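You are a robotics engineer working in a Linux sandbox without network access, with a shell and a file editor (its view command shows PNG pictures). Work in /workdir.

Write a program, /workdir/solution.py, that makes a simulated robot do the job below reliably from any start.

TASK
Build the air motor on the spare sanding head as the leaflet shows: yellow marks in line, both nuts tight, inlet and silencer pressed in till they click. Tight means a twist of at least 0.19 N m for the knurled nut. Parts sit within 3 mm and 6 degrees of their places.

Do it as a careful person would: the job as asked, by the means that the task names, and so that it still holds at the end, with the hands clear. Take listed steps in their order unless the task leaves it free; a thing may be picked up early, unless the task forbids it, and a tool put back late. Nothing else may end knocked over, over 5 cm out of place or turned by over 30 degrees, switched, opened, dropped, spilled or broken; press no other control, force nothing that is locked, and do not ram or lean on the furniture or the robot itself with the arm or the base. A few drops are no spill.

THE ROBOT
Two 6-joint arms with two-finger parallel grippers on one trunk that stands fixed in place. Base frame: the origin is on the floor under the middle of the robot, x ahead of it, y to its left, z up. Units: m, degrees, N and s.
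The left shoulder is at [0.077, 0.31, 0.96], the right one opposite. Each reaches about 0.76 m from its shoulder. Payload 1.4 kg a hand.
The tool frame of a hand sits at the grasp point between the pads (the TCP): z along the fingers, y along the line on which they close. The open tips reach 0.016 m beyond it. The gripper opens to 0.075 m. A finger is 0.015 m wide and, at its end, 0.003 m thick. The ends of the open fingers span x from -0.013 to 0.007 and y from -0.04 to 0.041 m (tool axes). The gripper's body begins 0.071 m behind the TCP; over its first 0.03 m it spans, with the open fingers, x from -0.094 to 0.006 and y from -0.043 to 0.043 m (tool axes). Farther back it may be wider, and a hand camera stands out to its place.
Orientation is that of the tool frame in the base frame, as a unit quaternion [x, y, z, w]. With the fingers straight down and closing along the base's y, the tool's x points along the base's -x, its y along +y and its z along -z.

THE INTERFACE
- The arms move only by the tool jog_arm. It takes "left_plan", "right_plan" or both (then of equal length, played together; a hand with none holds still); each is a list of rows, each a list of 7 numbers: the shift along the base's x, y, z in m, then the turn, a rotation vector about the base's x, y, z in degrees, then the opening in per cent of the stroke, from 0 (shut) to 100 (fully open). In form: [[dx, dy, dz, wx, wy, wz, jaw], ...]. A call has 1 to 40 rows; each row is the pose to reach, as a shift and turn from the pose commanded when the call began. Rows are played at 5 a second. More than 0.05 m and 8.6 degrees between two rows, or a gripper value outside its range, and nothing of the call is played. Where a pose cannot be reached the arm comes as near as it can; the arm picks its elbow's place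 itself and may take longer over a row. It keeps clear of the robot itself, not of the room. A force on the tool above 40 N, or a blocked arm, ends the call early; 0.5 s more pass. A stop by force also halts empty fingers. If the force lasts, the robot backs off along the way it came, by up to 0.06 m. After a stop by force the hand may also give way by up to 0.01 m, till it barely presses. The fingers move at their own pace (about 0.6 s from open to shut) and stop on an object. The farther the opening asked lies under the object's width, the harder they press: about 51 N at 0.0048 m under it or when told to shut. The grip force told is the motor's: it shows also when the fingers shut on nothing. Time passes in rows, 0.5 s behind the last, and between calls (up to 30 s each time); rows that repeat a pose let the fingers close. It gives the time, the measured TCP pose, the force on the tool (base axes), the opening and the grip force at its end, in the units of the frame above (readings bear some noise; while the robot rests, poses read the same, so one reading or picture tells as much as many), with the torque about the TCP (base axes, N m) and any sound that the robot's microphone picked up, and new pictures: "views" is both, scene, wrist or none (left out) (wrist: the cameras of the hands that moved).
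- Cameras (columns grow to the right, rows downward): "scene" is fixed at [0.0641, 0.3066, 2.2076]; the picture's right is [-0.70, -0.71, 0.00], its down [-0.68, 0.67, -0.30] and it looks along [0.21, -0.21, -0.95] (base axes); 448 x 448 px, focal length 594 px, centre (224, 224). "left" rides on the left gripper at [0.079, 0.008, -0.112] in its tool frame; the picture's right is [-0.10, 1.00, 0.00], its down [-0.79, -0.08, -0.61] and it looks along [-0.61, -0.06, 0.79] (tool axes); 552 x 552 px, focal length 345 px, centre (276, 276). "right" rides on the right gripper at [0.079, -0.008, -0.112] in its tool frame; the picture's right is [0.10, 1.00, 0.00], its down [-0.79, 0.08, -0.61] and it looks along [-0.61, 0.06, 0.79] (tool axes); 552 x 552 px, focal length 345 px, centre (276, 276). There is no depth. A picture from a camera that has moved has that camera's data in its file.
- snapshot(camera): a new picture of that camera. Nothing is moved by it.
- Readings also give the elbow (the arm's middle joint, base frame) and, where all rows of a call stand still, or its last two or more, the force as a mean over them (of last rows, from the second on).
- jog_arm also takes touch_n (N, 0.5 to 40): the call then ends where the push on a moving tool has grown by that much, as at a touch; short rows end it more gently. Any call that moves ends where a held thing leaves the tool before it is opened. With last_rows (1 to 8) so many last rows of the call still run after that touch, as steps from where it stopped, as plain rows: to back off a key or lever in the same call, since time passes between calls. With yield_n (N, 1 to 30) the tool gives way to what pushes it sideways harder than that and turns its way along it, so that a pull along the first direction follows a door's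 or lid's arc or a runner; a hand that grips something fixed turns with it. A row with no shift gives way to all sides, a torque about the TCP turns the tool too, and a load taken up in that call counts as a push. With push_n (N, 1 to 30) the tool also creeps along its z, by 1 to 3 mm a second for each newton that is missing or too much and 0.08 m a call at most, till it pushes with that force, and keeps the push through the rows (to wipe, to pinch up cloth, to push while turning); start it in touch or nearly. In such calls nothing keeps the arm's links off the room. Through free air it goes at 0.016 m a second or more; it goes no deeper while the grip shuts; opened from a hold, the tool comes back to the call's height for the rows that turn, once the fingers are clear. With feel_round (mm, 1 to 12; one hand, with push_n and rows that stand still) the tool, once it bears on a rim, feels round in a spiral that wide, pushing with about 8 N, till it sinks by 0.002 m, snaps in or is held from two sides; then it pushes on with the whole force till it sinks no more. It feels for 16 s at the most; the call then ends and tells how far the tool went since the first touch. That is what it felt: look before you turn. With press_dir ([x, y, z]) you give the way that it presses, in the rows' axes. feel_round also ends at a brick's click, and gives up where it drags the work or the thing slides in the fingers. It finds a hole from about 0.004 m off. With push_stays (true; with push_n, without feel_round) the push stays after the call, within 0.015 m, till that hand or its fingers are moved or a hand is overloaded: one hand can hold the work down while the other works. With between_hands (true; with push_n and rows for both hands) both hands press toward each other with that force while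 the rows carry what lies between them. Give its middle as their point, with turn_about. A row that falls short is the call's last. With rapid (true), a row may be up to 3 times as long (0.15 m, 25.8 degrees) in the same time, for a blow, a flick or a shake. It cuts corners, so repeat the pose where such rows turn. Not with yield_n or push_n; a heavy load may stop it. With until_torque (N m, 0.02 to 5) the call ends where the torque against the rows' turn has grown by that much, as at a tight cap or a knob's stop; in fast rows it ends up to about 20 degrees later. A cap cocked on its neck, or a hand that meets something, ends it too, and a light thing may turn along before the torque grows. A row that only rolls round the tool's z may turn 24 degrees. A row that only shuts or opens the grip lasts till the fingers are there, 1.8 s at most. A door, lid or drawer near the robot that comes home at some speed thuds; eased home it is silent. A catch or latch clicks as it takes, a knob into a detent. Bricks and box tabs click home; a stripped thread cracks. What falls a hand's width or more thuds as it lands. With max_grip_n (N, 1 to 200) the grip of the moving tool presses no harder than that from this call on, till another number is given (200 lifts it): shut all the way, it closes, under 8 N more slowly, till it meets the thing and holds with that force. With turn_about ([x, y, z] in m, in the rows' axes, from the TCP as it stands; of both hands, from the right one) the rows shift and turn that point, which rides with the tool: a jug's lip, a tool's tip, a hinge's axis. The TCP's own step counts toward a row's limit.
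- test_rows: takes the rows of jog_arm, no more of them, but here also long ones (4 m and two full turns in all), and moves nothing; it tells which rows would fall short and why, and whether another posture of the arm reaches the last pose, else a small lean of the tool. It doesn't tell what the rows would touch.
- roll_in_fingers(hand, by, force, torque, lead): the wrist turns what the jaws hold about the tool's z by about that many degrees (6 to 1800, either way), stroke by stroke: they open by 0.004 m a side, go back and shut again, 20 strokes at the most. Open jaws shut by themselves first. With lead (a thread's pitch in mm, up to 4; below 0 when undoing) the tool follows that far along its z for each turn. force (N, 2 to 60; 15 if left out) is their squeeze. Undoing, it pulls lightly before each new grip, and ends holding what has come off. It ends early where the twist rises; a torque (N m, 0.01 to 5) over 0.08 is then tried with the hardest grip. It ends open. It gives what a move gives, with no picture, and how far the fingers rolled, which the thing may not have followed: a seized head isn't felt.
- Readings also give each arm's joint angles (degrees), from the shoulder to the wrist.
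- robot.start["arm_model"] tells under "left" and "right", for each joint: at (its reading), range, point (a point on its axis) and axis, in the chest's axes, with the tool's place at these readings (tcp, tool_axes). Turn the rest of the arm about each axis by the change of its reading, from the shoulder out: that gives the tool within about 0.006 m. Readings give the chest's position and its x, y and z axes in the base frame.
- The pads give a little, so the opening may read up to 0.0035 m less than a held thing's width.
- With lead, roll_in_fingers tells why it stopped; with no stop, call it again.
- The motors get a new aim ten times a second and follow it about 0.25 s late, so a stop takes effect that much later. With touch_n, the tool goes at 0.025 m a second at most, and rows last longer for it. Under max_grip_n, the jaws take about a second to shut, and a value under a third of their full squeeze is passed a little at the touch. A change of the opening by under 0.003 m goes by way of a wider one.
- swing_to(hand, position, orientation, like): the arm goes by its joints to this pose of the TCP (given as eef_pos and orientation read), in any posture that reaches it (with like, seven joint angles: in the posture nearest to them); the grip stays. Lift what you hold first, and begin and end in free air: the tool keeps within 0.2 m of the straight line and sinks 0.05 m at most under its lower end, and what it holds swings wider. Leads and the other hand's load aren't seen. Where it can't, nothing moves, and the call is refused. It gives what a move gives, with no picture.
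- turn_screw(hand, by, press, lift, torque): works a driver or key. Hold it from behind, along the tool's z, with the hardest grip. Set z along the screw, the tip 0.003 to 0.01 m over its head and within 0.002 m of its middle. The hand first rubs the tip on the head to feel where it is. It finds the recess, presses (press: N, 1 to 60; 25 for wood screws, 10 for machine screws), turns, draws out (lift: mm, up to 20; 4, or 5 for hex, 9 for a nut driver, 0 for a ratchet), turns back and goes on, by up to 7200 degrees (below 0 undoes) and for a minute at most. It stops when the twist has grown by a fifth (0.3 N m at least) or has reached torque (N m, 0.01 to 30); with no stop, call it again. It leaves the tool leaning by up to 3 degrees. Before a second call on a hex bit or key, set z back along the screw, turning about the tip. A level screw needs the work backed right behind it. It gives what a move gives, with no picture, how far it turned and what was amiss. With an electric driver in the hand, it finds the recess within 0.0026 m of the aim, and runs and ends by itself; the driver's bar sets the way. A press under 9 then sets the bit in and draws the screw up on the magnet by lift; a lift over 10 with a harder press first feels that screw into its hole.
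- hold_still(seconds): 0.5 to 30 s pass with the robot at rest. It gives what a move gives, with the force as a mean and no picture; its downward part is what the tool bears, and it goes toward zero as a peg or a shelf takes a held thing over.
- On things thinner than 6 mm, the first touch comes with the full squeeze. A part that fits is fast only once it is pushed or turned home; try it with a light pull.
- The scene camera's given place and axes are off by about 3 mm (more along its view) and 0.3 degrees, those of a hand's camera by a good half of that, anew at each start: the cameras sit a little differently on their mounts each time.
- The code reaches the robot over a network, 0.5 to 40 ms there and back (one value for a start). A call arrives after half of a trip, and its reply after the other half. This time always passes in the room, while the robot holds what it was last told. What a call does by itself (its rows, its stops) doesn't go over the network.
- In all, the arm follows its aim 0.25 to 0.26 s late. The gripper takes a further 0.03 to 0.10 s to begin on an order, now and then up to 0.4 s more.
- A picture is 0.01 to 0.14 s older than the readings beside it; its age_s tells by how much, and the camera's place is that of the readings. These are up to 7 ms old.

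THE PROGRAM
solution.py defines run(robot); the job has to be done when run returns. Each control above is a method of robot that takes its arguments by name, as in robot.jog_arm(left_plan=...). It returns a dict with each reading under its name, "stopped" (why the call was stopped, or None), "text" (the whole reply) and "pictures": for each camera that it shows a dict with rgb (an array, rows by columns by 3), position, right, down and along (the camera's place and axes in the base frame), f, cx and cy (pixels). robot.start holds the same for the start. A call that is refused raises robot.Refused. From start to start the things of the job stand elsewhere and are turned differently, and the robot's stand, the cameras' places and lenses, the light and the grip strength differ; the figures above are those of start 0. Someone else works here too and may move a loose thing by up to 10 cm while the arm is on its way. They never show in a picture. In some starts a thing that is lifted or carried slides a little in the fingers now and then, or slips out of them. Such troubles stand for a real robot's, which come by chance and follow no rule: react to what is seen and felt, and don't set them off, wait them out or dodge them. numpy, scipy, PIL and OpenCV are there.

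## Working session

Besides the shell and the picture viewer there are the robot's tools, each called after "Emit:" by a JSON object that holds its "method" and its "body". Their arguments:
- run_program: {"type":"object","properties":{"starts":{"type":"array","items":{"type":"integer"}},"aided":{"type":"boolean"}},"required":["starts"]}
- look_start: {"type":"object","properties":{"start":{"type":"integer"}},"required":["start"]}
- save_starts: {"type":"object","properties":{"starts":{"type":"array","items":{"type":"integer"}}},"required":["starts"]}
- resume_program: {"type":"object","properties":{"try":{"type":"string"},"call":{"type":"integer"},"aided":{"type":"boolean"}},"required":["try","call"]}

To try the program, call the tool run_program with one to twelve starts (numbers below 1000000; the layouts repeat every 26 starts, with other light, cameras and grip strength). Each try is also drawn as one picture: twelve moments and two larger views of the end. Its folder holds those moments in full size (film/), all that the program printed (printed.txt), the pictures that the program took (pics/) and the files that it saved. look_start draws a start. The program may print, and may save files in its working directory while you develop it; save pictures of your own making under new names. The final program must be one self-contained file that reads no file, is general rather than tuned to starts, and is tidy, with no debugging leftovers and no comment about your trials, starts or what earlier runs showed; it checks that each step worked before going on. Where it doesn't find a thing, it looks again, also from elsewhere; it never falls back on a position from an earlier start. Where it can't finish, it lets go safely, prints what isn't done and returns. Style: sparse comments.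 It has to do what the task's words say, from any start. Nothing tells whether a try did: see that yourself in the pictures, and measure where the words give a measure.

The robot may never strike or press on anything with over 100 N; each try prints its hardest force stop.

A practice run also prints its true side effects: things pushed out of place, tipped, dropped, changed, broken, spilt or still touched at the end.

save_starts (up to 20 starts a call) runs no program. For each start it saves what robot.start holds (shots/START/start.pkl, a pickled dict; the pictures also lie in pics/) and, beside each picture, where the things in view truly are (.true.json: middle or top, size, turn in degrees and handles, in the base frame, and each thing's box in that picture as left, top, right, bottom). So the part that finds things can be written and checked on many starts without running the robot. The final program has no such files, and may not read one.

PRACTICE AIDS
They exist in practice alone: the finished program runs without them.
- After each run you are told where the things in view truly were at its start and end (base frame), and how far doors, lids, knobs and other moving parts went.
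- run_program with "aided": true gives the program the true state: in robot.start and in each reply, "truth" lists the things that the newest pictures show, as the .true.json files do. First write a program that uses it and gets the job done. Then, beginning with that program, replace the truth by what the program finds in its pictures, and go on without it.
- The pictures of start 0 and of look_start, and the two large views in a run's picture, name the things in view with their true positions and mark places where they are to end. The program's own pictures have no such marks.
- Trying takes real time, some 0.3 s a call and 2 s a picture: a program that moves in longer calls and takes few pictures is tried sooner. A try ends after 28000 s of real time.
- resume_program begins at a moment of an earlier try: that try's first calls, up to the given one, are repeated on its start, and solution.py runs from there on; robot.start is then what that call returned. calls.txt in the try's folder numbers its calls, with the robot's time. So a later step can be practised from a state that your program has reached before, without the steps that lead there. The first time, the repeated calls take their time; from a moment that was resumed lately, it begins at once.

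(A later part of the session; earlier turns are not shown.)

```bash
cd /workdir; ls; ls dev dev/src; wc -l dev/src/*.py
```

```text
dev
pics
runs
shots
solution.py
src
start0
view
dev:
base0.py
build.py
cal1.pkl
cal1.py
cal2.py
cal3.pkl
cal3.py
cal4.py
cal5.py
cal6.py
det.pkl
det.py
dr.py
dry.py
e1.py
e2.py
e3.py
e4.py
e5.py
e6.py
ed.py
exp_drag.py
exp_w.py
eye.py
far.py
final.py
fr.pkl
fr.py
g1.py
g2.py
g3.py
g4.py
g5.py
g6.py
g7.py
g8.py
harness.py
he.py
he2.py
heads.pkl
hf.py
kin0.py
lay.py
layouts.pkl
lg
lib.py
lofty.py
main.py
mk.py
mont.py
mv.py
nf.py
nf2.py
p1.py
p2.py
p3.py
plan.py
refind.py
sh.py
show.py
sm.py
st
sv.py
t.py
t1.py
t2.py
undef.py
vd.py
vo.py
vt.py
w.py
wf.py
wf2.py
wv.py
x1.py
x2.py
x3.pyls: cannot access 'dev/src': No such file or directory
wc: 'dev/src/*.py': No such file or directory
```

```bash
cd /workdir; wc -l src/*.py; cat src/k_hands.py
```

```text
   181 src/a_geometry.py
   159 src/b_shapes.py
    83 src/c_parts.py
   190 src/d_vision.py
   297 src/e_arm.py
    84 src/f_head.py
   179 src/g_room.py
   206 src/gg_find.py
   101 src/h_survey.py
   107 src/i_locate.py
   160 src/j_grasps.py
    57 src/jj_rake.py
   291 src/k_hands.py
   452 src/m_job.py
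    14 src/n_run.py
  2561 total
# ---------------------------------------------------------------- handling parts

class Bench:
    """The two arms and all that stands on the table."""

    def __init__(self, robot):
        self.arms = [Arm(robot, hand) for hand in SIDE]
        self.arms[0].other, self.arms[1].other = self.arms[::-1]
        self.things, self.walls, self.head = [], np.zeros((0, 3)), None

    def space(self, arm, without=(), postures=()):
        away = [a.held for a in self.arms] + list(without)
        return Space(arm, [t for t in self.things if t not in away], self.walls, postures or [posture(arm.other, *REST)])

    def travel(self, arm, q, opening=None, without=()):
        """Goes to a posture; the other arm makes room if it has to."""
        other = arm.other
        arm.opening = arm.opening if opening is None else opening
        width = max(arm.opening, arm.width)
        for last_try in (False, True):
            space = self.space(arm, without, [other.q])
            try:
                if not last_try and space.clearance(q, width) < min(1, self.space(arm, without).clearance(q, width)):
                    raise Failure("the other arm is in the way")
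                stops = space.route(arm.q, q, width, 1.5 if last_try else 0)
                break
            except Failure:
                if last_try:
                    raise
                self.park(other)
        self.run_through(arm, stops)

    def run_through(self, arm, stops):
        path = [q for a, b in zip(stops, stops[1:]) for q in arm.joint_path(a, b, 0.03 if arm.held else 0.04)]
        path.insert(-1, 0.7 * path[-1] + 0.3 * ([stops[0]] + path)[-2])
        arm.trim = np.zeros(3)
        if not arm.follow(path, ease=True) or np.abs(arm.q - stops[-1]).max() > 8 * DEG:
            raise Failure(f"the {arm.hand} arm stopped on its way")

    def park(self, arm):
        rest = posture(arm, *REST)
        if np.abs(arm.q - rest).max() > 5 * DEG:
            self.run_through(arm, self.space(arm, postures=[arm.other.q]).route(arm.q, rest, arm.width, 1.5))

    def look(self, arm, subject):
        """A picture that knows what may hide the subject."""
        view, other = arm.view(), arm.other
        view.screens = screens(view, subject, self.things) + [(hand_shape(other.width), other.tool)]
        return view

    def relocate(self, arm, part, radius):
        """Corrects the pose of a part at rest from a new picture; a hidden part goes by its holder, or stays as it was."""
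        view, holder = self.look(arm, part), self.holder(part)
        if holder:
            fit = fit_resting([view], holder, radius)
            holder = holder if fit.support > 0.4 else None
        if holder:
            for thing in [t for t in self.things if self.holder(t) is holder]:
                thing.pose = fit.pose @ inv(holder.pose) @ thing.pose
            holder.pose = fit.pose
        fit = fit_resting([view], part, radius, bool(holder))
        log('  relocate', part.kind, (gap(fit.pose, part.pose) / U).round(1), round(fit.support, 2), fit.count, keep=([view], part, fit.pose), level=2)  #D
        if fit.count >= 10 and fit.support > 0.45:
            part.pose = fit.pose
        elif fit.count >= 20 and not (holder and fit.support > 0.1):
            raise Lost(f"the {part.kind} is not where it was")

    def holder(self, part):
        """The block or board that a part rests on, if any."""
        for thing in self.things:
            if thing.kind in ("block", "board") and thing is not part and part.pose[2, 3] > thing.pose[2, 3] + 3 * MM:
                if thing.shape.distance(apply(inv(thing.pose), [part.pose[:3, 3]]))[0] < 4 * MM:
                    return thing
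        return None

    def pick(self, part, grasp):
        arm, grip, hold = grasp.arm, GRIPS[part.kind], inv(part.pose) @ grasp.tool
        rise = max(0.035, part.cloud[:, 2].max() + 0.02 - apply(grasp.tool, FINGERTIP)[2])
        thickness, beside_rib = np.ptp(part.cloud[:, 2]), apply(grasp.tool, FINGERTIP)[2] < part.cloud[:, 2].min()

        def over_ground(tool):
            return apply(tool, hand_shape(grasp.opening).corners)[:, 2].min() - part.cloud[:, 2].min() + RIB * MM * beside_rib

        thin, flush = thickness < 0.012, thickness < 4 * MM and self.space(arm, [part]).grounded(grasp.tool, grasp.opening)
        if flush:
            hold = inv(part.pose) @ shift(z=2.2 * MM - over_ground(grasp.tool)) @ grasp.tool
        self.travel(arm, arm.reach(shift(z=rise) @ grasp.tool), grasp.opening)
        self.relocate(arm, part, 14 * MM)
        arm.land(shift(z=2 * MM * thin) @ part.pose @ hold, rise - 0.01)
        for attempt in range(6):
            if attempt < 2:
                self.relocate(arm, part, 4 * MM)
                sight = part.middle - apply(arm.tool, arm.mount[:3, 3])
            miss = apply(part.pose @ hold, FINGERTIP) - apply(arm.tool, FINGERTIP)
            log('  pick miss', (miss / MM).round(1), (gap(part.pose @ hold, arm.tool)[3:] / DEG).round(1))  #D
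            if attempt == 5 or max(norm(miss[:2]) / 1.7, abs(miss[2]) / (0.7 if thin and not flush else 1.5)) < (1 + 0.25 * attempt) * MM:
                break
            arm.land(part.pose @ hold)
        if flush:
            arm.grip((grip.width + 8) * MM)
            arm.force, arm.force_point = -2.5 * UP, FINGERTIP
            arm.go(shift(z=-4 * MM) @ part.pose @ hold, 2 * MM)
            log('  touch', round(over_ground(arm.tool) / MM, 1), unit(sight).round(2))  #D
            part.pose = shift(*(unit(sight) * np.clip(over_ground(arm.tool) / unit(sight)[2], -5 * MM, 5 * MM))) @ part.pose
        if flush and beside_rib:
            arm.force = np.zeros(3)
            arm.go(shift(z=1.2 * MM) @ arm.tool, ease=True)
        arm.grip(0, grip.squeeze + 10 * flush)
        arm.force = np.zeros(3)
        log('  width', round(arm.width / MM, 1), round(over_ground(arm.tool) / MM, 1), arm.reply[arm.hand + '_finger_force'])  #D
        if abs(arm.width / MM + 1.2 - grip.width) > 3.2:
            arm.grip(grasp.opening)
            arm.go(shift(z=rise) @ arm.tool)
            raise Lost(f"the fingers missed the {part.kind}")
        arm.in_hand = inv(arm.tool) @ part.pose
        arm.in_hand[1, 3] = inv(hold)[1, 3]
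        arm.held, arm.force, arm.force_point = part, grip.weight * UP, apply(inv(arm.tool), part.middle)
        arm.go(shift(z=0.04) @ arm.tool, 0.01)

    def watch(self, arm, point, postures, part, slope=0.6, elsewhere=False):
        """Brings the other hand's camera to where it sees the point from the side while the arm works there."""
        eye = arm.other
        space, tool = self.space(eye, [part], postures), arm.forward(postures[0])
        sight, present = (unit(point - apply(T, a.mount[:3, 3])) for T, a in ((tool, arm), (eye.tool, eye)))
        screens = [(hand_shape(GRIPS[part.kind].width * MM), inv(tool)), (STUDS, inv(self.head))]
        screens += [(t.shape, inv(t.pose)) for t in self.things if t.built and t.cloud[:, 2].max() > point[2] + 4 * MM]
        small = part.kind in ("vane", "washer")

        def merit(camera):
            ray, distance = unit(point - camera[:3, 3]), norm(point - camera[:3, 3])
            across = unit(np.cross(UP, ray)) * (7 if small else 10)
            heights = (4,) if part.kind == "washer" else (2, 9, 16)
            probes = point + MM * np.array([a * across + z * UP for a in (-1, -0.6, -0.25, 0, 0.25, 0.6, 1) for z in heights])
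            hidden = np.any([shape.hides(apply(into, camera[:3, 3]), apply(into, probes), 0) for shape, into in screens], axis=0)
            backed = STUDS.hides(apply(inv(self.head), point + ray), apply(inv(self.head), probes), 0)
            return (1.5 * min(norm(np.cross(ray, sight)), 0.85) - (3 if small else 1.5) * hidden.mean() - 0.4 * backed.mean()
                    - 0.9 * abs(ray[2] + slope) - 3 * distance - 2 * norm(ray - camera[:3, 2]) ** 2
                    - 5 * elsewhere * max(0.2 - abs(np.cross(ray, present)[2]), 0))

        found, towards = [], heading(eye, point)
        for yaw, pitch, distance, aim in itertools.product(range(-78, 79, 6), (-8, 4, 14, 24, 34), (0.21, 0.24, 0.28, 0.33), (0, 0.2)):
            R = tool_turn(towards + yaw * DEG, pitch * DEG)
            T = shift(*(point - apply(R @ eye.mount, distance * np.array([0, -aim, 1])))) @ R
            q = eye.inverse(T)
            if eye.margin(q) > 0:
                found.append((merit(T @ eye.mount) - 3 * max(STEADY_ELBOW - q[2], 0), q))
        found.append((merit(eye.tool @ eye.mount) + (0.12 if eye.opening == FULL_OPENING else -9), eye.q))
        for _, q in sorted(found, key=lambda f: -f[0]):
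            if space.clearance(q, FULL_OPENING) > 2:
                if np.abs(q - eye.q).max() > 0:
                    self.travel(eye, q, FULL_OPENING)
                return

    def views_of_head(self, subject, arms=None):
        """Pictures from both hands, their cameras placed by what they see of the head."""
        views = []
        for arm in arms or self.arms:
            view = self.look(arm, subject)
            screens = view.screens
            view.screens = [s for s in screens if s[0] is not HEAD] + [(subject.shape, subject.pose)]
            place_camera(view, self.head)
            view.screens = [(shape, shift(z=-1.2 * MM) @ T) for shape, T in screens]
            views.append(view)
        return views

    def locate_held(self, arm, loose, mate=None):
        """Measures where the held part and its mate are."""
        part = arm.held
        part.pose = arm.tool @ arm.in_hand
        views = self.views_of_head(part)
        own = views[self.arms.index(arm)]
        fit = fit_held(views, part.shape, own, arm.in_hand, loose)
        if not loose and (fit.support < 0.75 or fit.surprise > 1.5):
            fit = max(fit, fit_held(views, part.shape, own, arm.in_hand, True), key=lambda f: f.support)
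        log('  held', (gap(inv(own.tool) @ fit.pose, arm.in_hand) / U).round(1), round(fit.support, 2), fit.count, keep=(views, part, fit.pose), level=2)  #D
        if fit.support < 0.35:
            raise Lost(f"the {part.kind} is not seen in the fingers")
        part.pose, arm.in_hand = fit.pose, inv(own.tool) @ fit.pose
        part.doubt = np.sqrt(np.linalg.eigvalsh(fit.covariance[:3, :3]).max())
        if mate:
            for view in views:
                view.screens = [s for s in view.screens if s[0] is not mate.shape] + [(part.shape, part.pose)]
            refit_mate(views, mate)
        return inv(arm.tool) @ fit.pose

    def engage(self, arm, entry, depth, mate, radii, doubt):
        """Lines the held part up over the entry (given on the mate, if there is one) and rubs it in, once for each radius.

        Returns how the part is carried and where the entry is; None if the part stays out or its pose is in more doubt than that.
        """
        part = arm.held
        if mate and mate.kind == "shaft":
            entry = shift(*-entry[:2, 3]) @ entry
        for attempt, radius in enumerate([*radii, None]):
            carried = self.locate_held(arm, attempt == 0, mate)
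            goal = upright(mate.pose @ entry) if mate else entry
            if not GRIPS[part.kind].symmetry:
                goal = goal @ rot_z(yaw_of(inv(goal) @ part.pose))
            miss = gap(goal, part.pose)
            log(' engage', (miss / U).round(1), round(part.doubt / MM, 1))  #D
            if miss[2] > depth and norm(miss[:2]) < min(1.5 * MM + 1.2 * miss[2], 8 * MM):
                return carried, goal
            if norm(miss[3:]) > 10 * DEG and self.space(arm).clearance(arm.reach(goal @ inv(carried)), arm.width, footing=True) < 0.1:
                raise Failure(f"the {part.kind} has swung too far in the fingers")
            if not radius or part.doubt > doubt:
                return None
            if attempt or norm(miss[3:]) > 1.5 * DEG or norm(miss[:2]) > 4 * MM:
                arm.land(shift(z=5 * MM) @ goal @ inv(carried))
            push, roundness = {"bearing": (1.3, 1), "washer": (1.8, 0.5)}.get(part.kind, (2.5, 1))
            arm.rub(goal @ inv(carried), radius * MM, push, (-1) ** attempt, roundness)

    def slide(self, arm, carried, goal):
        """Leads the engaged part straight down to the goal. Returns how far it stays short of it."""
        part = arm.held
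        if not GRIPS[part.kind].symmetry:
            goal = goal @ rot_z(yaw_of(inv(goal) @ part.pose))
        stalls = 0
        while True:
            height = (arm.tool @ carried)[2, 3] - goal[2, 3]
            if height < 2 * MM or stalls > 1:
                return height
            aim = max(height - 0.022, 0)
            start, end = (shift(z=z) @ goal @ inv(carried) for z in (height, aim))
            arm.follow(arm.line_path(start, end, 0.005))
            if (arm.tool @ carried)[2, 3] - goal[2, 3] > aim + 3 * MM:
                arm.shake()
            log('  slide', (gap(arm.tool @ carried, goal) / U).round(1), round(aim / MM))  #D
            stalls += (arm.tool @ carried)[2, 3] - goal[2, 3] > height - 2 * MM

    def let_go(self, arm, carried, rise):
        """Eases the arm, opens the fingers and draws them straight up."""
        part = arm.held
        arm.force = np.zeros(3)
        arm.relax()
        part.pose = arm.tool @ carried
        space, width = self.space(arm), GRIPS[part.kind].width * MM
        plays = [play for play in (10 * MM, 6 * MM) if space.clearance(arm.q, width + play, footing=True) > 0.9]
        arm.grip(width + max(plays + [RELEASE]))
        arm.held = None
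        arm.go(shift(z=rise) @ arm.tool, 0.015)

    def inspect(self, part, seat, highest, arms=None):
        """Measures how a part that was let go lies over its seat: shift and turn."""
        views = self.views_of_head(part, arms)
        fit = fit_seated(views, part, seat, highest)
        log('  inspect', (gap(fit.pose, seat) / U).round(1), round(fit.support, 2), fit.count, keep=(views, part, fit.pose))  #D
        part.pose = fit.pose
        return fit

    def press(self, part, depth):
        """Bears on the high side of a part with shut fingers."""
        spots = PRESS_RADII.get(part.kind, 0) * MM * np.array([[np.cos(a), np.sin(a), 0] for a in np.arange(12) * np.pi / 6])
        spots[:, 2] = [max(p.z1 for p in part.shape.solids if p.flat_gap(apply(p.into, spot)) < 0) for spot in spots]
        spots = np.unique(apply(part.pose, spots), axis=0)
        spots = spots[spots[:, 2] > spots[:, 2].max() - max(0.4 * MM, 0.2 * np.ptp(spots[:, 2]))]
        spaces = [self.space(arm, [part]) for arm in self.arms]
        touch, spot = max(((best_touch(spaces, [s + 0.02 * UP, s - min(depth, 6 * MM) * UP]), s) for s in spots), key=lambda t: t[0].score)
        arm = touch.arm
        if not arm:
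            raise Failure(f"no hand can press the {part.kind} down")
        log('  PRESS', part.kind, arm.hand, round(touch.score, 2), round(depth / MM, 1), level=0)  #D
        on = shift(*spot) @ touch.tool
        above = shift(z=max(0.03, self.at(0, 0, STUD_TOP + 15)[2, 3] - spot[2])) @ on
        self.watch(arm, spot, [arm.reach(on), arm.reach(above)], part)
        self.travel(arm, arm.reach(above), MM)
        arm.land(shift(z=5 * MM) @ on, above[2, 3] - on[2, 3] - 0.015)
        arm.force_point = FINGERTIP
        arm.rub(shift(z=-min(depth, 4 * MM)) @ on, 3 * MM, 2.5)
        arm.go(above)

    def settle(self, part, seat, highest):
        """Makes sure that a part that was let go lies on its seat, and presses it there if it hangs.

        Returns False if the part is not there at all.
        """
        proof = 0.6 if part.kind == "washer" else 0.45
        for attempt in range(6):
            seen = self.inspect(part, seat, highest).support > proof
            for arm in self.arms:
                if not seen:
                    self.park(arm)
                    self.watch(arm, apply(seat, part.shape.height * UP), [arm.q], part)
                    seen = self.inspect(part, seat, highest, [arm.other]).support > proof - 0.05
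            if not seen:
                return False
            height, slack = part.pose[2, 3] - seat[2, 3], (1.7 + 0.25 * attempt) * MM
            if height < slack and tilt_of(part.pose) * part.shape.reach < slack:
                part.pose = shift(z=-height) @ (part.pose if part.kind == "shaft" else upright(part.pose))
                return True
            self.press(part, max(height, 0))
        raise Failure(f"the {part.kind} does not go down to its seat")
```

```bash
cd /workdir; cat src/m_job.py src/n_run.py
```

```text
# ---------------------------------------------------------------- the leaflet's steps

THREAD_PITCH, NUT_TWIST = 1.25 * MM, 0.26
PATIENCE = 5
# Rounds of putting a part in: the radii of the rubs and the doubt about the part's pose that is put up with (mm).
ROUNDS = (((3.5, 4.5, 6, 5), 1.9), ((3.5, 4.5, 6, 7.5), 2.3), ((3.5, 4.5, 6, 5, 7.5), 9))


class Option:
    """A loose part as a candidate for a place; scores(fallen) ranks the holds that reach that place."""

    def __init__(self, bench, part, scores):
        self.part, self.scores = part, scores
        self.riders = [t for t in bench.things if t.kind in GRIPS and not t.built and t.middle[2] > part.middle[2] + 3 * MM
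                       and part.shape.distance(apply(inv(part.pose), t.cloud - 5 * MM * UP)).min() < -1.5 * MM]
        self.spaces = {arm: bench.space(arm, [part] + self.riders) for arm in bench.arms}
        self.grasp = self.grasp_at(part.pose)
        on_motor = part.middle[2] > bench.head[2, 3] + SEAT * MM
        self.urgency = self.grasp.score * (0.5 if self.riders else 1) + 2 * on_motor - 0.1 * part.pose[0, 3]

    def grasp_at(self, T):
        return direct_grasp(self.part.kind, T, [(score, self.spaces[space.arm], hold) for score, space, hold in self.scores(toppled(T))])


class Job(Bench):
    def survey(self):
        for arm in sorted(self.arms, key=lambda a: -abs(a.tool[1, 3])):
            arm.swing(posture(arm, *REST))
        left, right = self.arms
        views, self.head = calibrate_on_head(left, *rough_head(left), spread(60, 0, 0, 6))
        views += calibrate_on_head(right, look_round(right), self.head, spread(0, 0, 0, 0))[0]
        self.things = [Thing("head", self.head, HEAD)]
        self.take_stock(views)

    def take_stock(self, views=()):
        """Finds all that is not yet on the motor; while something is missing, it looks from elsewhere and on the head too."""
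        def search_chart(chart):
            return [kind for kind, (count, *_) in STOCK.items() if not chart.find(kind, count - sum(t.kind == kind for t in chart.things))]

        fixed = [t for t in self.things if t.built or t.kind == "head"]
        for variant in range(len(LOOKOUT_CHANGES)):
            for arm in self.arms * (variant > 0 or not views):
                views = [*views, *look_round(arm, variant)] + (look_at_head(arm, self.head) if variant == 1 else [])
                glide(arm, posture(arm, *REST))
            chart = Chart(views)
            for thing in fixed:
                chart.add(thing)
            missing = search_chart(chart)
            if missing and variant:
                found, chart = chart.things, Chart(views)
                for thing in found:
                    chart.add(thing, *[0.2] * (thing in fixed))
                missing = search_chart(chart)
            self.things, self.walls = chart.things, np.array([[0, -1, chart.grid[chart.table][:, 1].max() - 0.015]])
            keep_survey(self, views, missing)  #D
            if not missing:
                return

    def read_rotor(self, arms=None):
        """Measures how the rotor is turned and which slots hold a vane. Returns False if a vane lies on top instead."""
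        rotor, vanes = self.built("rotor")[0], self.built("vane")
        views = self.views_of_head(rotor, arms)
        for view in views:
            view.screens = [s for s in view.screens if s[0] is not SHAPES["vane"]]
        refit_mate(views, rotor)
        seats = [slot @ shift(14.8 * MM) for slot in slots_of(rotor)]
        inside, between = brown_shares(views, rotor, [any(flat_distance(seat, v.pose) < 9.2 * MM for v in vanes) for seat in seats])
        log('  rotor', round(yaw_of(rotor.pose) / DEG), inside.round(2), between.round(2), keep=(views, rotor, rotor.pose))  #D
        if between.max() < 0.45:
            self.things = [t for t in self.things if t not in vanes]
            self.things += [Thing("vane", seat, built=True) for seat, brown in zip(seats, inside) if brown > 0.45]
        return between.max() < 0.45

    def recover(self, afresh=False):
        """Draws the hands back after a mishap and, if they are empty, looks where everything is now. Afresh empties them."""
        for arm in sorted(self.arms, key=lambda a: -a.tool[2, 3]):
            self.withdraw(arm)
        for arm in self.arms:
            if arm.held and afresh:
                self.unload(arm)
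        if self.built("cylinder") and len(self.built("plate")) < 2:
            eye = min(self.arms, key=lambda a: a.held is not None)
            self.watch(eye.other, self.at(0, 0, 110)[:3, 3], [eye.other.q], self.built("rotor")[0], 1.0)
            self.read_rotor([eye])
            self.park(eye)
        if not any(arm.held for arm in self.arms):
            self.take_stock()

    def withdraw(self, arm):
        if arm.held and arm.width < (GRIPS[arm.held.kind].width - 5) * MM:
            arm.held = None
        arm.force = GRIPS[arm.held.kind].weight * UP if arm.held else np.zeros(3)
        if not arm.held and arm.width > arm.opening + 2 * MM:
            arm.grip(arm.width + 2 * RELEASE)
        low = self.at(0, 0, STUD_TOP + 45)[2, 3] - apply(arm.tool, FINGERTIP)[2]
        if low > 0:
            arm.go(shift(z=low if flat_distance(arm.tool, self.head) < 0.07 else min(low, 0.06)) @ arm.tool, 0.01)
        self.park(arm)

    def attempt(self, step):
        for mishaps in range(PATIENCE + 1):
            try:
                if mishaps:
                    self.recover(mishaps in (2, 4))
                return step()
            except Failure as trouble:
                log('TROUBLE', trouble, level=0); dump_state()  #D
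                if mishaps == PATIENCE:
                    raise
                print(f"{trouble}; trying again")

    def at(self, x, y, z):
        return self.head @ shift(x * MM, y * MM, z * MM)

    def built(self, kind):
        return [t for t in self.things if t.kind == kind and t.built]

    def free_places(self, part):
        """Places on the table where the part can be put down, the handiest first; one that lay may lie again."""
        tree = cKDTree(np.vstack([t.cloud[:, :2] for t in self.things if t is not part]))
        stances, reach = [(rot_z(yaw * DEG)) for yaw in range(0, GRIPS[part.kind].symmetry or 1, 45)], part.shape.reach
        if part.pose[2, 2] < 0.9:
            stances += [rot_z(yaw * DEG) @ lying(part.shape) for yaw in range(0, 360, 45)]
            reach = np.hypot(reach, part.shape.height / 2)
        front = max(self.head[0, 3] - 0.215 + reach, 0.25)
        grid = np.array(list(itertools.product(np.arange(front, 0.58, 0.02), np.arange(-0.42, 0.43, 0.02))))
        room = tree.query(grid)[0] - reach
        merit = np.minimum(room, 0.06) - 0.06 * norm(grid - part.pose[:2, 3]) - 0.1 * np.abs(grid[:, 0] - 0.42)
        spots = []
        for k in np.argsort(-merit):
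            if room[k] > 0.012 and all(norm(grid[k] - spot) > 0.09 for spot in spots):
                spots.append(grid[k])
        return [Place(part.kind, shift(*spot, TABLE_Z) @ stance, 15) for spot in spots[:8] for stance in stances]

    def plan_detour(self, option, floor):
        """A grasp and a place on the table from which the part can be taken better."""
        part, best = option.part, (Grasp(floor, None, None, 0), None)
        picks = [(best_pick(space, part.kind, part.pose, hold), liking, space, hold)
                 for space in option.spaces.values() for hold, liking in holds(part.kind, toppled(part.pose))]
        picks = sorted((p for p in picks if p[0].score > 0), key=lambda p: -p[0].score * p[1])[:36]
        for place in self.free_places(part):
            there = Grasp(0.0, None, None, 0)
            for grasp, liking, space, hold in picks:
                if liking * both(grasp.score, 1.8) > max(there.score, best[0].score / 1.2):
                    score = liking * both(grasp.score, place.best(space, hold)[0])
                    there = max(there, grasp._replace(score=score), key=lambda g: g.score)
            if both(there.score, 2) > best[0].score:
                score = both(there.score, option.grasp_at(place.pose).score)
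                if score > best[0].score:
                    best = there._replace(score=score), place
            if picks and best[0].score > min(1.4, picks[0][0].score):
                break
        return best

    def put_down(self, arm, place):
        part, hold = arm.held, inv(arm.in_hand)
        seat = place.best(self.space(arm), hold, 5)[1]
        if seat is None:
            raise Failure(f"the {part.kind} cannot be put down as it is held")
        self.travel(arm, arm.reach(shift(z=0.04) @ seat @ hold))
        arm.go(shift(z=-6 * MM) @ seat @ hold, 0.006)
        self.let_go(arm, arm.in_hand, 0.05)
        part.pose = nudged(seat, gap(part.pose, seat) * [1, 1, 0, 0, 0, 1])
        self.relocate(arm, part, 14 * MM)
        self.park(arm)

    def unload(self, arm):
        """Puts what the hand holds on a free spot of the table; a part that has swung is righted by the table."""
        space, places = self.space(arm), self.free_places(arm.held)
        for swing in (0, -15, 15, -30, 30, -45, 45):
            in_hand = turned_about(arm.in_hand, FINGERTIP, (0, swing * DEG, 0))
            score, place = max(((min(place.best(space, inv(in_hand))[0], 1.4), place) for place in places), key=lambda p: p[0])
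            if score > 0:
                arm.in_hand = in_hand
                break
        self.put_down(arm, place)

    def set_aside(self, part):
        anywhere = Place(part.kind, self.at(0, 0, STUD_TOP + 20))
        scores = functools.lru_cache(None)(lambda fallen: place_scores([self.space(arm) for arm in self.arms], anywhere, fallen))
        grasp, stop = self.plan_detour(Option(self, part, scores), 0.0)
        if not stop:
            raise Failure(f"the {part.kind} cannot be moved out of the way")
        log('ASIDE', part.kind, part.pose[:3, 3].round(3), stop.pose[:2, 3].round(2), grasp.arm.hand, round(grasp.score, 2), level=0)  #D
        self.pick(part, grasp)
        self.put_down(grasp.arm, stop)

    def rake(self, arm, part):
        """Hooks shut fingers over a rim of a part that is out of grasp, and slides it a step towards a better place.

        Returns False if that cannot be done.
        """
        space, tree = self.space(arm, [part]), cKDTree(np.vstack([t.guard[:, :2] for t in self.things if t is not part]))

        def room(points):
            return tree.query(points[:, :2])[0].min()

        level, goal = max(part.shape.height - 8 * MM, 4 * MM) * UP, rake_goal(space, part, room)
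        for start, end in pulls(arm, part, goal, room)[:300] if goal is not None else ():
            hold = rake_hold(space, np.linspace(start, end, 4) + level)
            if hold is not None:
                break
        else:
            return False
        log('RAKE', part.kind, part.pose[:2, 3].round(3), round(yaw_of(part.pose) / DEG), start[:2].round(3), end[:2].round(3), (arm.inverse(shift(*(start + level)) @ hold) / DEG).round(), 'expect', pulls.ends[(*end,)][:2, 3].round(3), round(yaw_of(pulls.ends[(*end,)]) / DEG), level=0); self.expect = pulls.ends[(*end,)]  #D
        on_part = apply(inv(part.pose), [start + level, end + level])
        self.travel(arm, arm.reach(shift(*(start + level + 0.04 * UP)) @ hold), MM)
        self.relocate(arm, part, 14 * MM)
        start, end = apply(upright(part.pose), on_part)
        arm.land(shift(*(start + 6 * MM * UP)) @ hold, 0.025)
        arm.force, arm.force_point = -4 * UP, FINGERTIP
        arm.follow([arm.reach(shift(*start) @ hold)] * 2 + arm.line_path(shift(*start) @ hold, shift(*end) @ hold, 4 * MM))
        arm.force = np.zeros(3)
        arm.go(shift(z=part.cloud[:, 2].max() + 0.03 - apply(arm.tool, FINGERTIP)[2]) @ arm.tool)
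        self.recover()
        return True

    def fetch(self, place):
        """Takes up a part so that it can go to the place; if need be, it is first freed, drawn nearer or put down another way."""
        kind = place.kind
        for arm in self.arms:
            if arm.held and arm.held.kind == kind and place.best(self.space(arm), inv(arm.in_hand), 5)[0] > 0:
                return arm
            if arm.held:
                self.unload(arm)
        scores = functools.lru_cache(None)(lambda fallen: place_scores([self.space(arm) for arm in self.arms], place, fallen))
        if not scores(0):
            raise Failure(f"no hand reaches the place of the {kind}")
        detours = 0
        for _ in range(14):
            options = [Option(self, part, scores) for part in self.things if part.kind == kind and not part.built]
            if not options:
                raise Lost(f"no {kind} is to be seen")
            option = max(options, key=lambda o: o.urgency)
            part, grasp = option.part, option.grasp
            near = min(self.arms, key=lambda arm: distance_from(arm, part.middle))
            if option.riders:
                self.set_aside(option.riders[0])
                continue
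            far = distance_from(near, part.middle) > FAR and not graspable(option.spaces[near], kind, part.pose, 0.45)
            if far and kind not in TIPPY and self.rake(near, part):
                continue
            if detours < 2 and grasp.score < min(WORKABLE if kind in (*TIPPY, "washer") or detours else GOOD, 0.8 * scores(0)[0][0]):
                first, stop = self.plan_detour(option, 1.25 * grasp.score)
                if stop:
                    log('DETOUR', kind, part.pose[:3, 3].round(3), stop.pose[:2, 3].round(2), toppled(stop.pose), first.arm.hand, round(first.score, 2), level=0)  #D
                    self.pick(part, first)
                    self.put_down(first.arm, stop)
                    detours += 1
                    continue
            if not grasp.arm:
                break
            log('FETCH', part.kind, part.pose[:3, 3].round(3), grasp.arm.hand, round(grasp.score, 2), 'pitch', round(np.arcsin(-grasp.tool[2, 0]) / DEG), level=0)  #D
            self.pick(part, grasp)
            return grasp.arm
        raise Failure(f"no grasp takes the {kind} to its place")

    def insert(self, place):
        """Fetches a part and leads it into its place, without letting go; if that fails, the other hand watches from elsewhere."""
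        arm = self.fetch(place)
        part, hold, space = arm.held, inv(arm.in_hand), self.space(arm)
        _, seat, drop = place.best(space, hold, 5)
        if seat is None:
            raise Failure(f"the {part.kind} cannot be put in as it is held")
        entry = shift(z=place.entry) @ seat
        on_mate = inv(place.mate.pose) @ entry if place.mate else entry
        postures = [arm.reach(shift(z=z) @ seat @ hold) for z in (place.entry + 3 * MM, drop, place.entry + 0.04)]
        clear = shift(z=max(place.entry + 0.02, self.at(0, 0, STUD_TOP + 14)[2, 3] - seat[2, 3])) @ seat @ hold
        depth = 4.2 * MM if part.kind == "washer" else np.interp(place.entry - drop, (3 * MM, 7 * MM), (0.8 * MM, 3.8 * MM))
        for again, (radii, doubt) in enumerate(ROUNDS):
            self.watch(arm, entry[:3, 3], postures, part, elsewhere=again > 0)
            self.travel(arm, arm.reach(clear))
            arm.land(shift(z=9 * MM) @ entry @ inv(arm.in_hand))
            engaged = self.engage(arm, on_mate, depth, place.mate, radii, doubt * MM)
            if engaged:
                break
            arm.go(shift(z=clear[2, 3] - arm.tool[2, 3]) @ arm.tool)
        else:
            raise Failure(f"the {part.kind} did not go in")
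        carried, seat = engaged[0], shift(z=-place.entry) @ engaged[1]
        if part.kind == "rotor":
            seat[:3, 3] = place.pose[:3, 3]
        self.slide(arm, carried, shift(z=drop) @ seat)
        return arm, carried, seat

    def leave(self, arm, carried):
        part = arm.held
        top = max(self.at(0, 0, STUD_TOP)[2, 3], (arm.tool @ carried)[2, 3] + part.shape.height)
        self.let_go(arm, carried, top + 0.015 - apply(arm.tool, FINGERTIP)[2])
        part.built = True
        return part

    def stack(self, kind, y, z, entry, drops, mate=None):
        place = Place(kind, self.at(0, y, z), entry, drops, mate and self.built(mate)[0])
        arm, carried, seat = self.insert(place)
        return self.leave(arm, carried), place.pose @ rot_z(yaw_of(inv(self.head) @ seat)), place.entry

    def vane_place(self, rotor):
        """The handiest free slot, across from the vane block, and the moves that then bring the next one there."""
        side = -1 if any(t.kind == "block" and t.pose[1, 3] < self.head[1, 3] for t in self.things) else 1
        arm = max(self.arms, key=lambda a: (bool(a.held and a.held.kind == "vane"), SIDE[a.hand] == side))
        choice = [inv(arm.in_hand)] if arm.held and arm.held.kind == "vane" else [hold for hold, _ in holds("vane")]
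        slots = [s for s in slots_of(rotor) if all(flat_distance(s @ shift(15 * MM), v.pose) > 9 * MM for v in self.built("vane"))]
        slots.sort(key=lambda s: abs(wrap(yaw_of(s) + side * 114 * DEG)))
        space, options = self.space(arm), []
        for slot, end in itertools.product(slots, (166, 150, None)):
            angle = wrap(-side * end * DEG - yaw_of(slot)) if end and len(slots) > 1 else 0.0
            turns = [slot @ rot_z(a) @ inv(slot) for a in np.linspace(0, angle, 2 + int(abs(angle) / (4 * DEG)))]
            play = 3.1 + 2.1 * np.cos(yaw_of(inv(self.head) @ slot))
            place = Place("vane", slot @ shift((14.3 + min(play / 2, 1.3)) * MM), 30, (23, 25), rotor, turns[::-8])
            options.append((min(max(place.best(space, hold)[0] for hold in choice), 0.4), place, turns))
        return max(options, key=lambda option: option[0])[1:]

    def vane(self, count):
        """Puts a vane into a free slot, so that there are so many, and with it turns the rotor on to the next slot."""
        if len(self.built("vane")) >= count:
            return
        rotor = self.built("rotor")[0]
        self.built("shaft")[0].pose = shift(*rotor.pose[:2, 3], self.at(0, 0, 58)[2, 3])
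        place, turns = self.vane_place(rotor)
        arm, carried, seat = self.insert(place)
        log('  turn rotor', round(yaw_of(place.pose) / DEG), round(yaw_of(turns[-1]) / DEG))  #D
        arm.follow([arm.reach(shift(z=16 * MM) @ move @ seat @ inv(carried)) for move in turns])
        for thing in [rotor] + self.built("vane"):
            thing.pose = turns[-1] @ thing.pose
        seat, carried = turns[-1] @ seat, self.locate_held(arm, False)
        if arm.held.pose[2, 3] - seat[2, 3] > place.entry - 2.5 * MM:
            raise Failure("the vane came out of its slot")
        vane = self.leave(arm, carried)
        for _ in range(3):
            fit = self.inspect(vane, seat, place.entry)
            height = (vane.pose[2, 3] - seat[2, 3]) * (fit.count > 30 and fit.support > 0.6)
            if not 2.5 * MM < height < 26 * MM:
                break
            self.press(vane, height)
        vane.pose = seat
        if height > 2.5 * MM or not self.read_rotor():
            self.things.remove(vane)
        if len(self.built("vane")) < count:
            raise Lost("the vane is not in its slot")

    def tighten(self, y):
        """Runs a nut down stroke by stroke; near its seat the strokes go in short pieces, till the twist is there."""
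        seat, opening = self.at(0, y, 138), 34 * MM
        nut = min(self.built("nut"), key=lambda t: flat_distance(t.pose, seat))
        arm, hold, last, first = best_sweep([self.space(a, [nut]) for a in self.arms], seat[:3, 3], opening)
        if first - last < 20 * DEG:
            raise Failure("no hand has room to turn the nut")
        height = nut.pose[2, 3] - seat[2, 3]

        def tool(angle, rise=0.0):
            return shift(*seat[:3, 3]) @ shift(z=max(height, 0) + rise) @ rot_z(angle) @ hold

        def arc(a, b):
            return np.linspace(a, b, 2 + int(abs(a - b) / (7.5 * DEG)))[1:]

        self.watch(arm, seat[:3, 3], [arm.reach(tool(a, z)) for a in np.r_[0, np.linspace(first, last, 9)] for z in (0, 0.035)], nut)
        self.travel(arm, arm.reach(tool(0, 0.035)), opening)
        arm.land(tool(0), 0.025)
        angle, idle, squeeze, near = 0.0, [0.06], 34, False
        for stroke in range(70):
            near = near or height < 0.8 * MM
            begin, end = np.clip((first, last), -35 * DEG, 35 * DEG) if near else (first, last)
            arm.follow([arm.reach(tool(a)) for a in arc(angle, begin)], ease=True)
            if stroke % 4 == 3:
                self.inspect(nut, seat, 0.012)
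                height = nut.pose[2, 3] - seat[2, 3]
                near = near and height < 1.5 * MM
            arm.grip(0, squeeze if near else 20)
            arm.force, arm.force_point = -3 * UP * (height > 6.5 * MM), FINGERTIP
            angles, twists = arc(begin, end), []
            for piece in np.array_split(angles, max(len(angles) // 2, 1) if near else 1):
                arm.follow([arm.reach(tool(a)) for a in piece])
                angle = piece[-1]
                twists.append(arm.twist(seat[:3, 3]) - np.median(idle))
                if twists[-1] > NUT_TWIST or arm.width < 0.02 or np.sum(np.greater(twists, NUT_TWIST / 2)) > 2:
                    break
            log('  stroke', stroke, round(height / MM, 1), round((begin - angle) / DEG), np.round(twists, 2), round(np.median(idle), 2), squeeze * near, arm.width)  #D
            tight, resisted = near and twists[-1] > NUT_TWIST, max(twists) > NUT_TWIST / 2 or arm.width < 0.02
            arm.force = np.zeros(3)
            arm.relax()
            arm.grip(opening)
            if tight:
                arm.go(tool(angle, 0.035))
                self.inspect(nut, seat, 0.012)
                if nut.pose[2, 3] - seat[2, 3] > 1.5 * MM:
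                    raise Failure("the nut binds above its seat")
                return
            if resisted:
                near, squeeze = True, min(squeeze + 8 * near, 60)
            else:
                height -= (begin - angle) / (2 * np.pi) * THREAD_PITCH
                idle += [twists[-1] + np.median(idle)] * (not near)
        raise Failure("the nut does not get tight")

    def fitting(self, kind, x):
        cover = self.built("cover")[0]
        for arm in self.arms:
            arm.heard.clear()
        arm, carried, seat = self.insert(Place(kind, upright(cover.pose) @ shift(x * MM, 0, 15 * MM), 12, (0,), cover))
        goal = seat @ inv(carried)
        for push in (8, 16, 24):
            if not any("snap" in sound or "click" in sound for sound in arm.heard):
                log('  push', push)  #D
                arm.force, arm.force_point = -push * UP, carried[:3, 3]
                arm.go(goal)
        clicked = any("snap" in sound or "click" in sound for sound in arm.heard)
        part = self.leave(arm, carried)
        return None if clicked else (part, seat @ shift(z=2 * MM), 0.012)

    def carry_out(self, step):
        """Does a step. If it gives back a part and its seat, that is checked, and the step is done again if the part is gone."""
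        for _ in range(3):
            placed = self.attempt(step)
            if not placed or self.attempt(functools.partial(self.settle, *placed)):
                return
            log('TROUBLE', placed[0].kind, 'gone', level=-1)  #D
            self.things.remove(placed[0])
            self.recover()
        raise Failure("the part does not stay in its place")

    def steps(self):
        do = functools.partial
        return {
            "lower bearing": do(self.stack, "bearing", 0, 62, 8, (5,)),
            "shaft": do(self.stack, "shaft", 0, 58, 12, (1,)),
            "lower end plate": do(self.stack, "plate", 0, 70, 81, (1, 10, 20)),
            "rotor": do(self.stack, "rotor", 0, 80, 48, (1, 8), "shaft"),
            "cylinder": do(self.stack, "cylinder", 0, 80, 71, (1, 8)),
            **{f"vane {count}": do(self.vane, count) for count in range(1, 6)},
            "upper end plate": do(self.stack, "plate", 0, 110, 41, (1,)),
            "upper bearing": do(self.stack, "bearing", 0, 120, 8, (1,), "shaft"),
            "cover": do(self.stack, "cover", 0, 120, 31, (1,)),
            "left washer": do(self.stack, "washer", STUD_Y, 136, 15, (9, 10.5)),
            "right washer": do(self.stack, "washer", -STUD_Y, 136, 15, (9, 10.5)),
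            "left nut": do(self.stack, "nut", STUD_Y, 145.5, 5.5, (0,)),
            "tightening the left nut": do(self.tighten, STUD_Y),
            "right nut": do(self.stack, "nut", -STUD_Y, 145.5, 5.5, (0,)),
            "tightening the right nut": do(self.tighten, -STUD_Y),
            "inlet": do(self.fitting, "inlet", -16),
            "silencer": do(self.fitting, "silencer", 16),
        }

    def stand_back(self):
        """Empties the hands and takes them clear of the work."""
        for arm in sorted(self.arms, key=lambda a: -a.tool[2, 3]):
            try:
                self.withdraw(arm)
                if arm.held:
                    self.unload(arm)
            except Failure as trouble:
                print(f"the {arm.hand} hand may not be clear: {trouble}")
def run(robot):
    job = Job(robot)
    left_to_do = job.steps()
    try:
        job.survey()
        for name, step in list(left_to_do.items()):
            job.carry_out(step)
            del left_to_do[name]
    except Exception as trouble:
        print(f"Stopped: {trouble}. Not done: {', '.join(left_to_do)}.")
    else:
        print("The motor is built.")
    if len(job.things) > 1:
        job.stand_back()
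```

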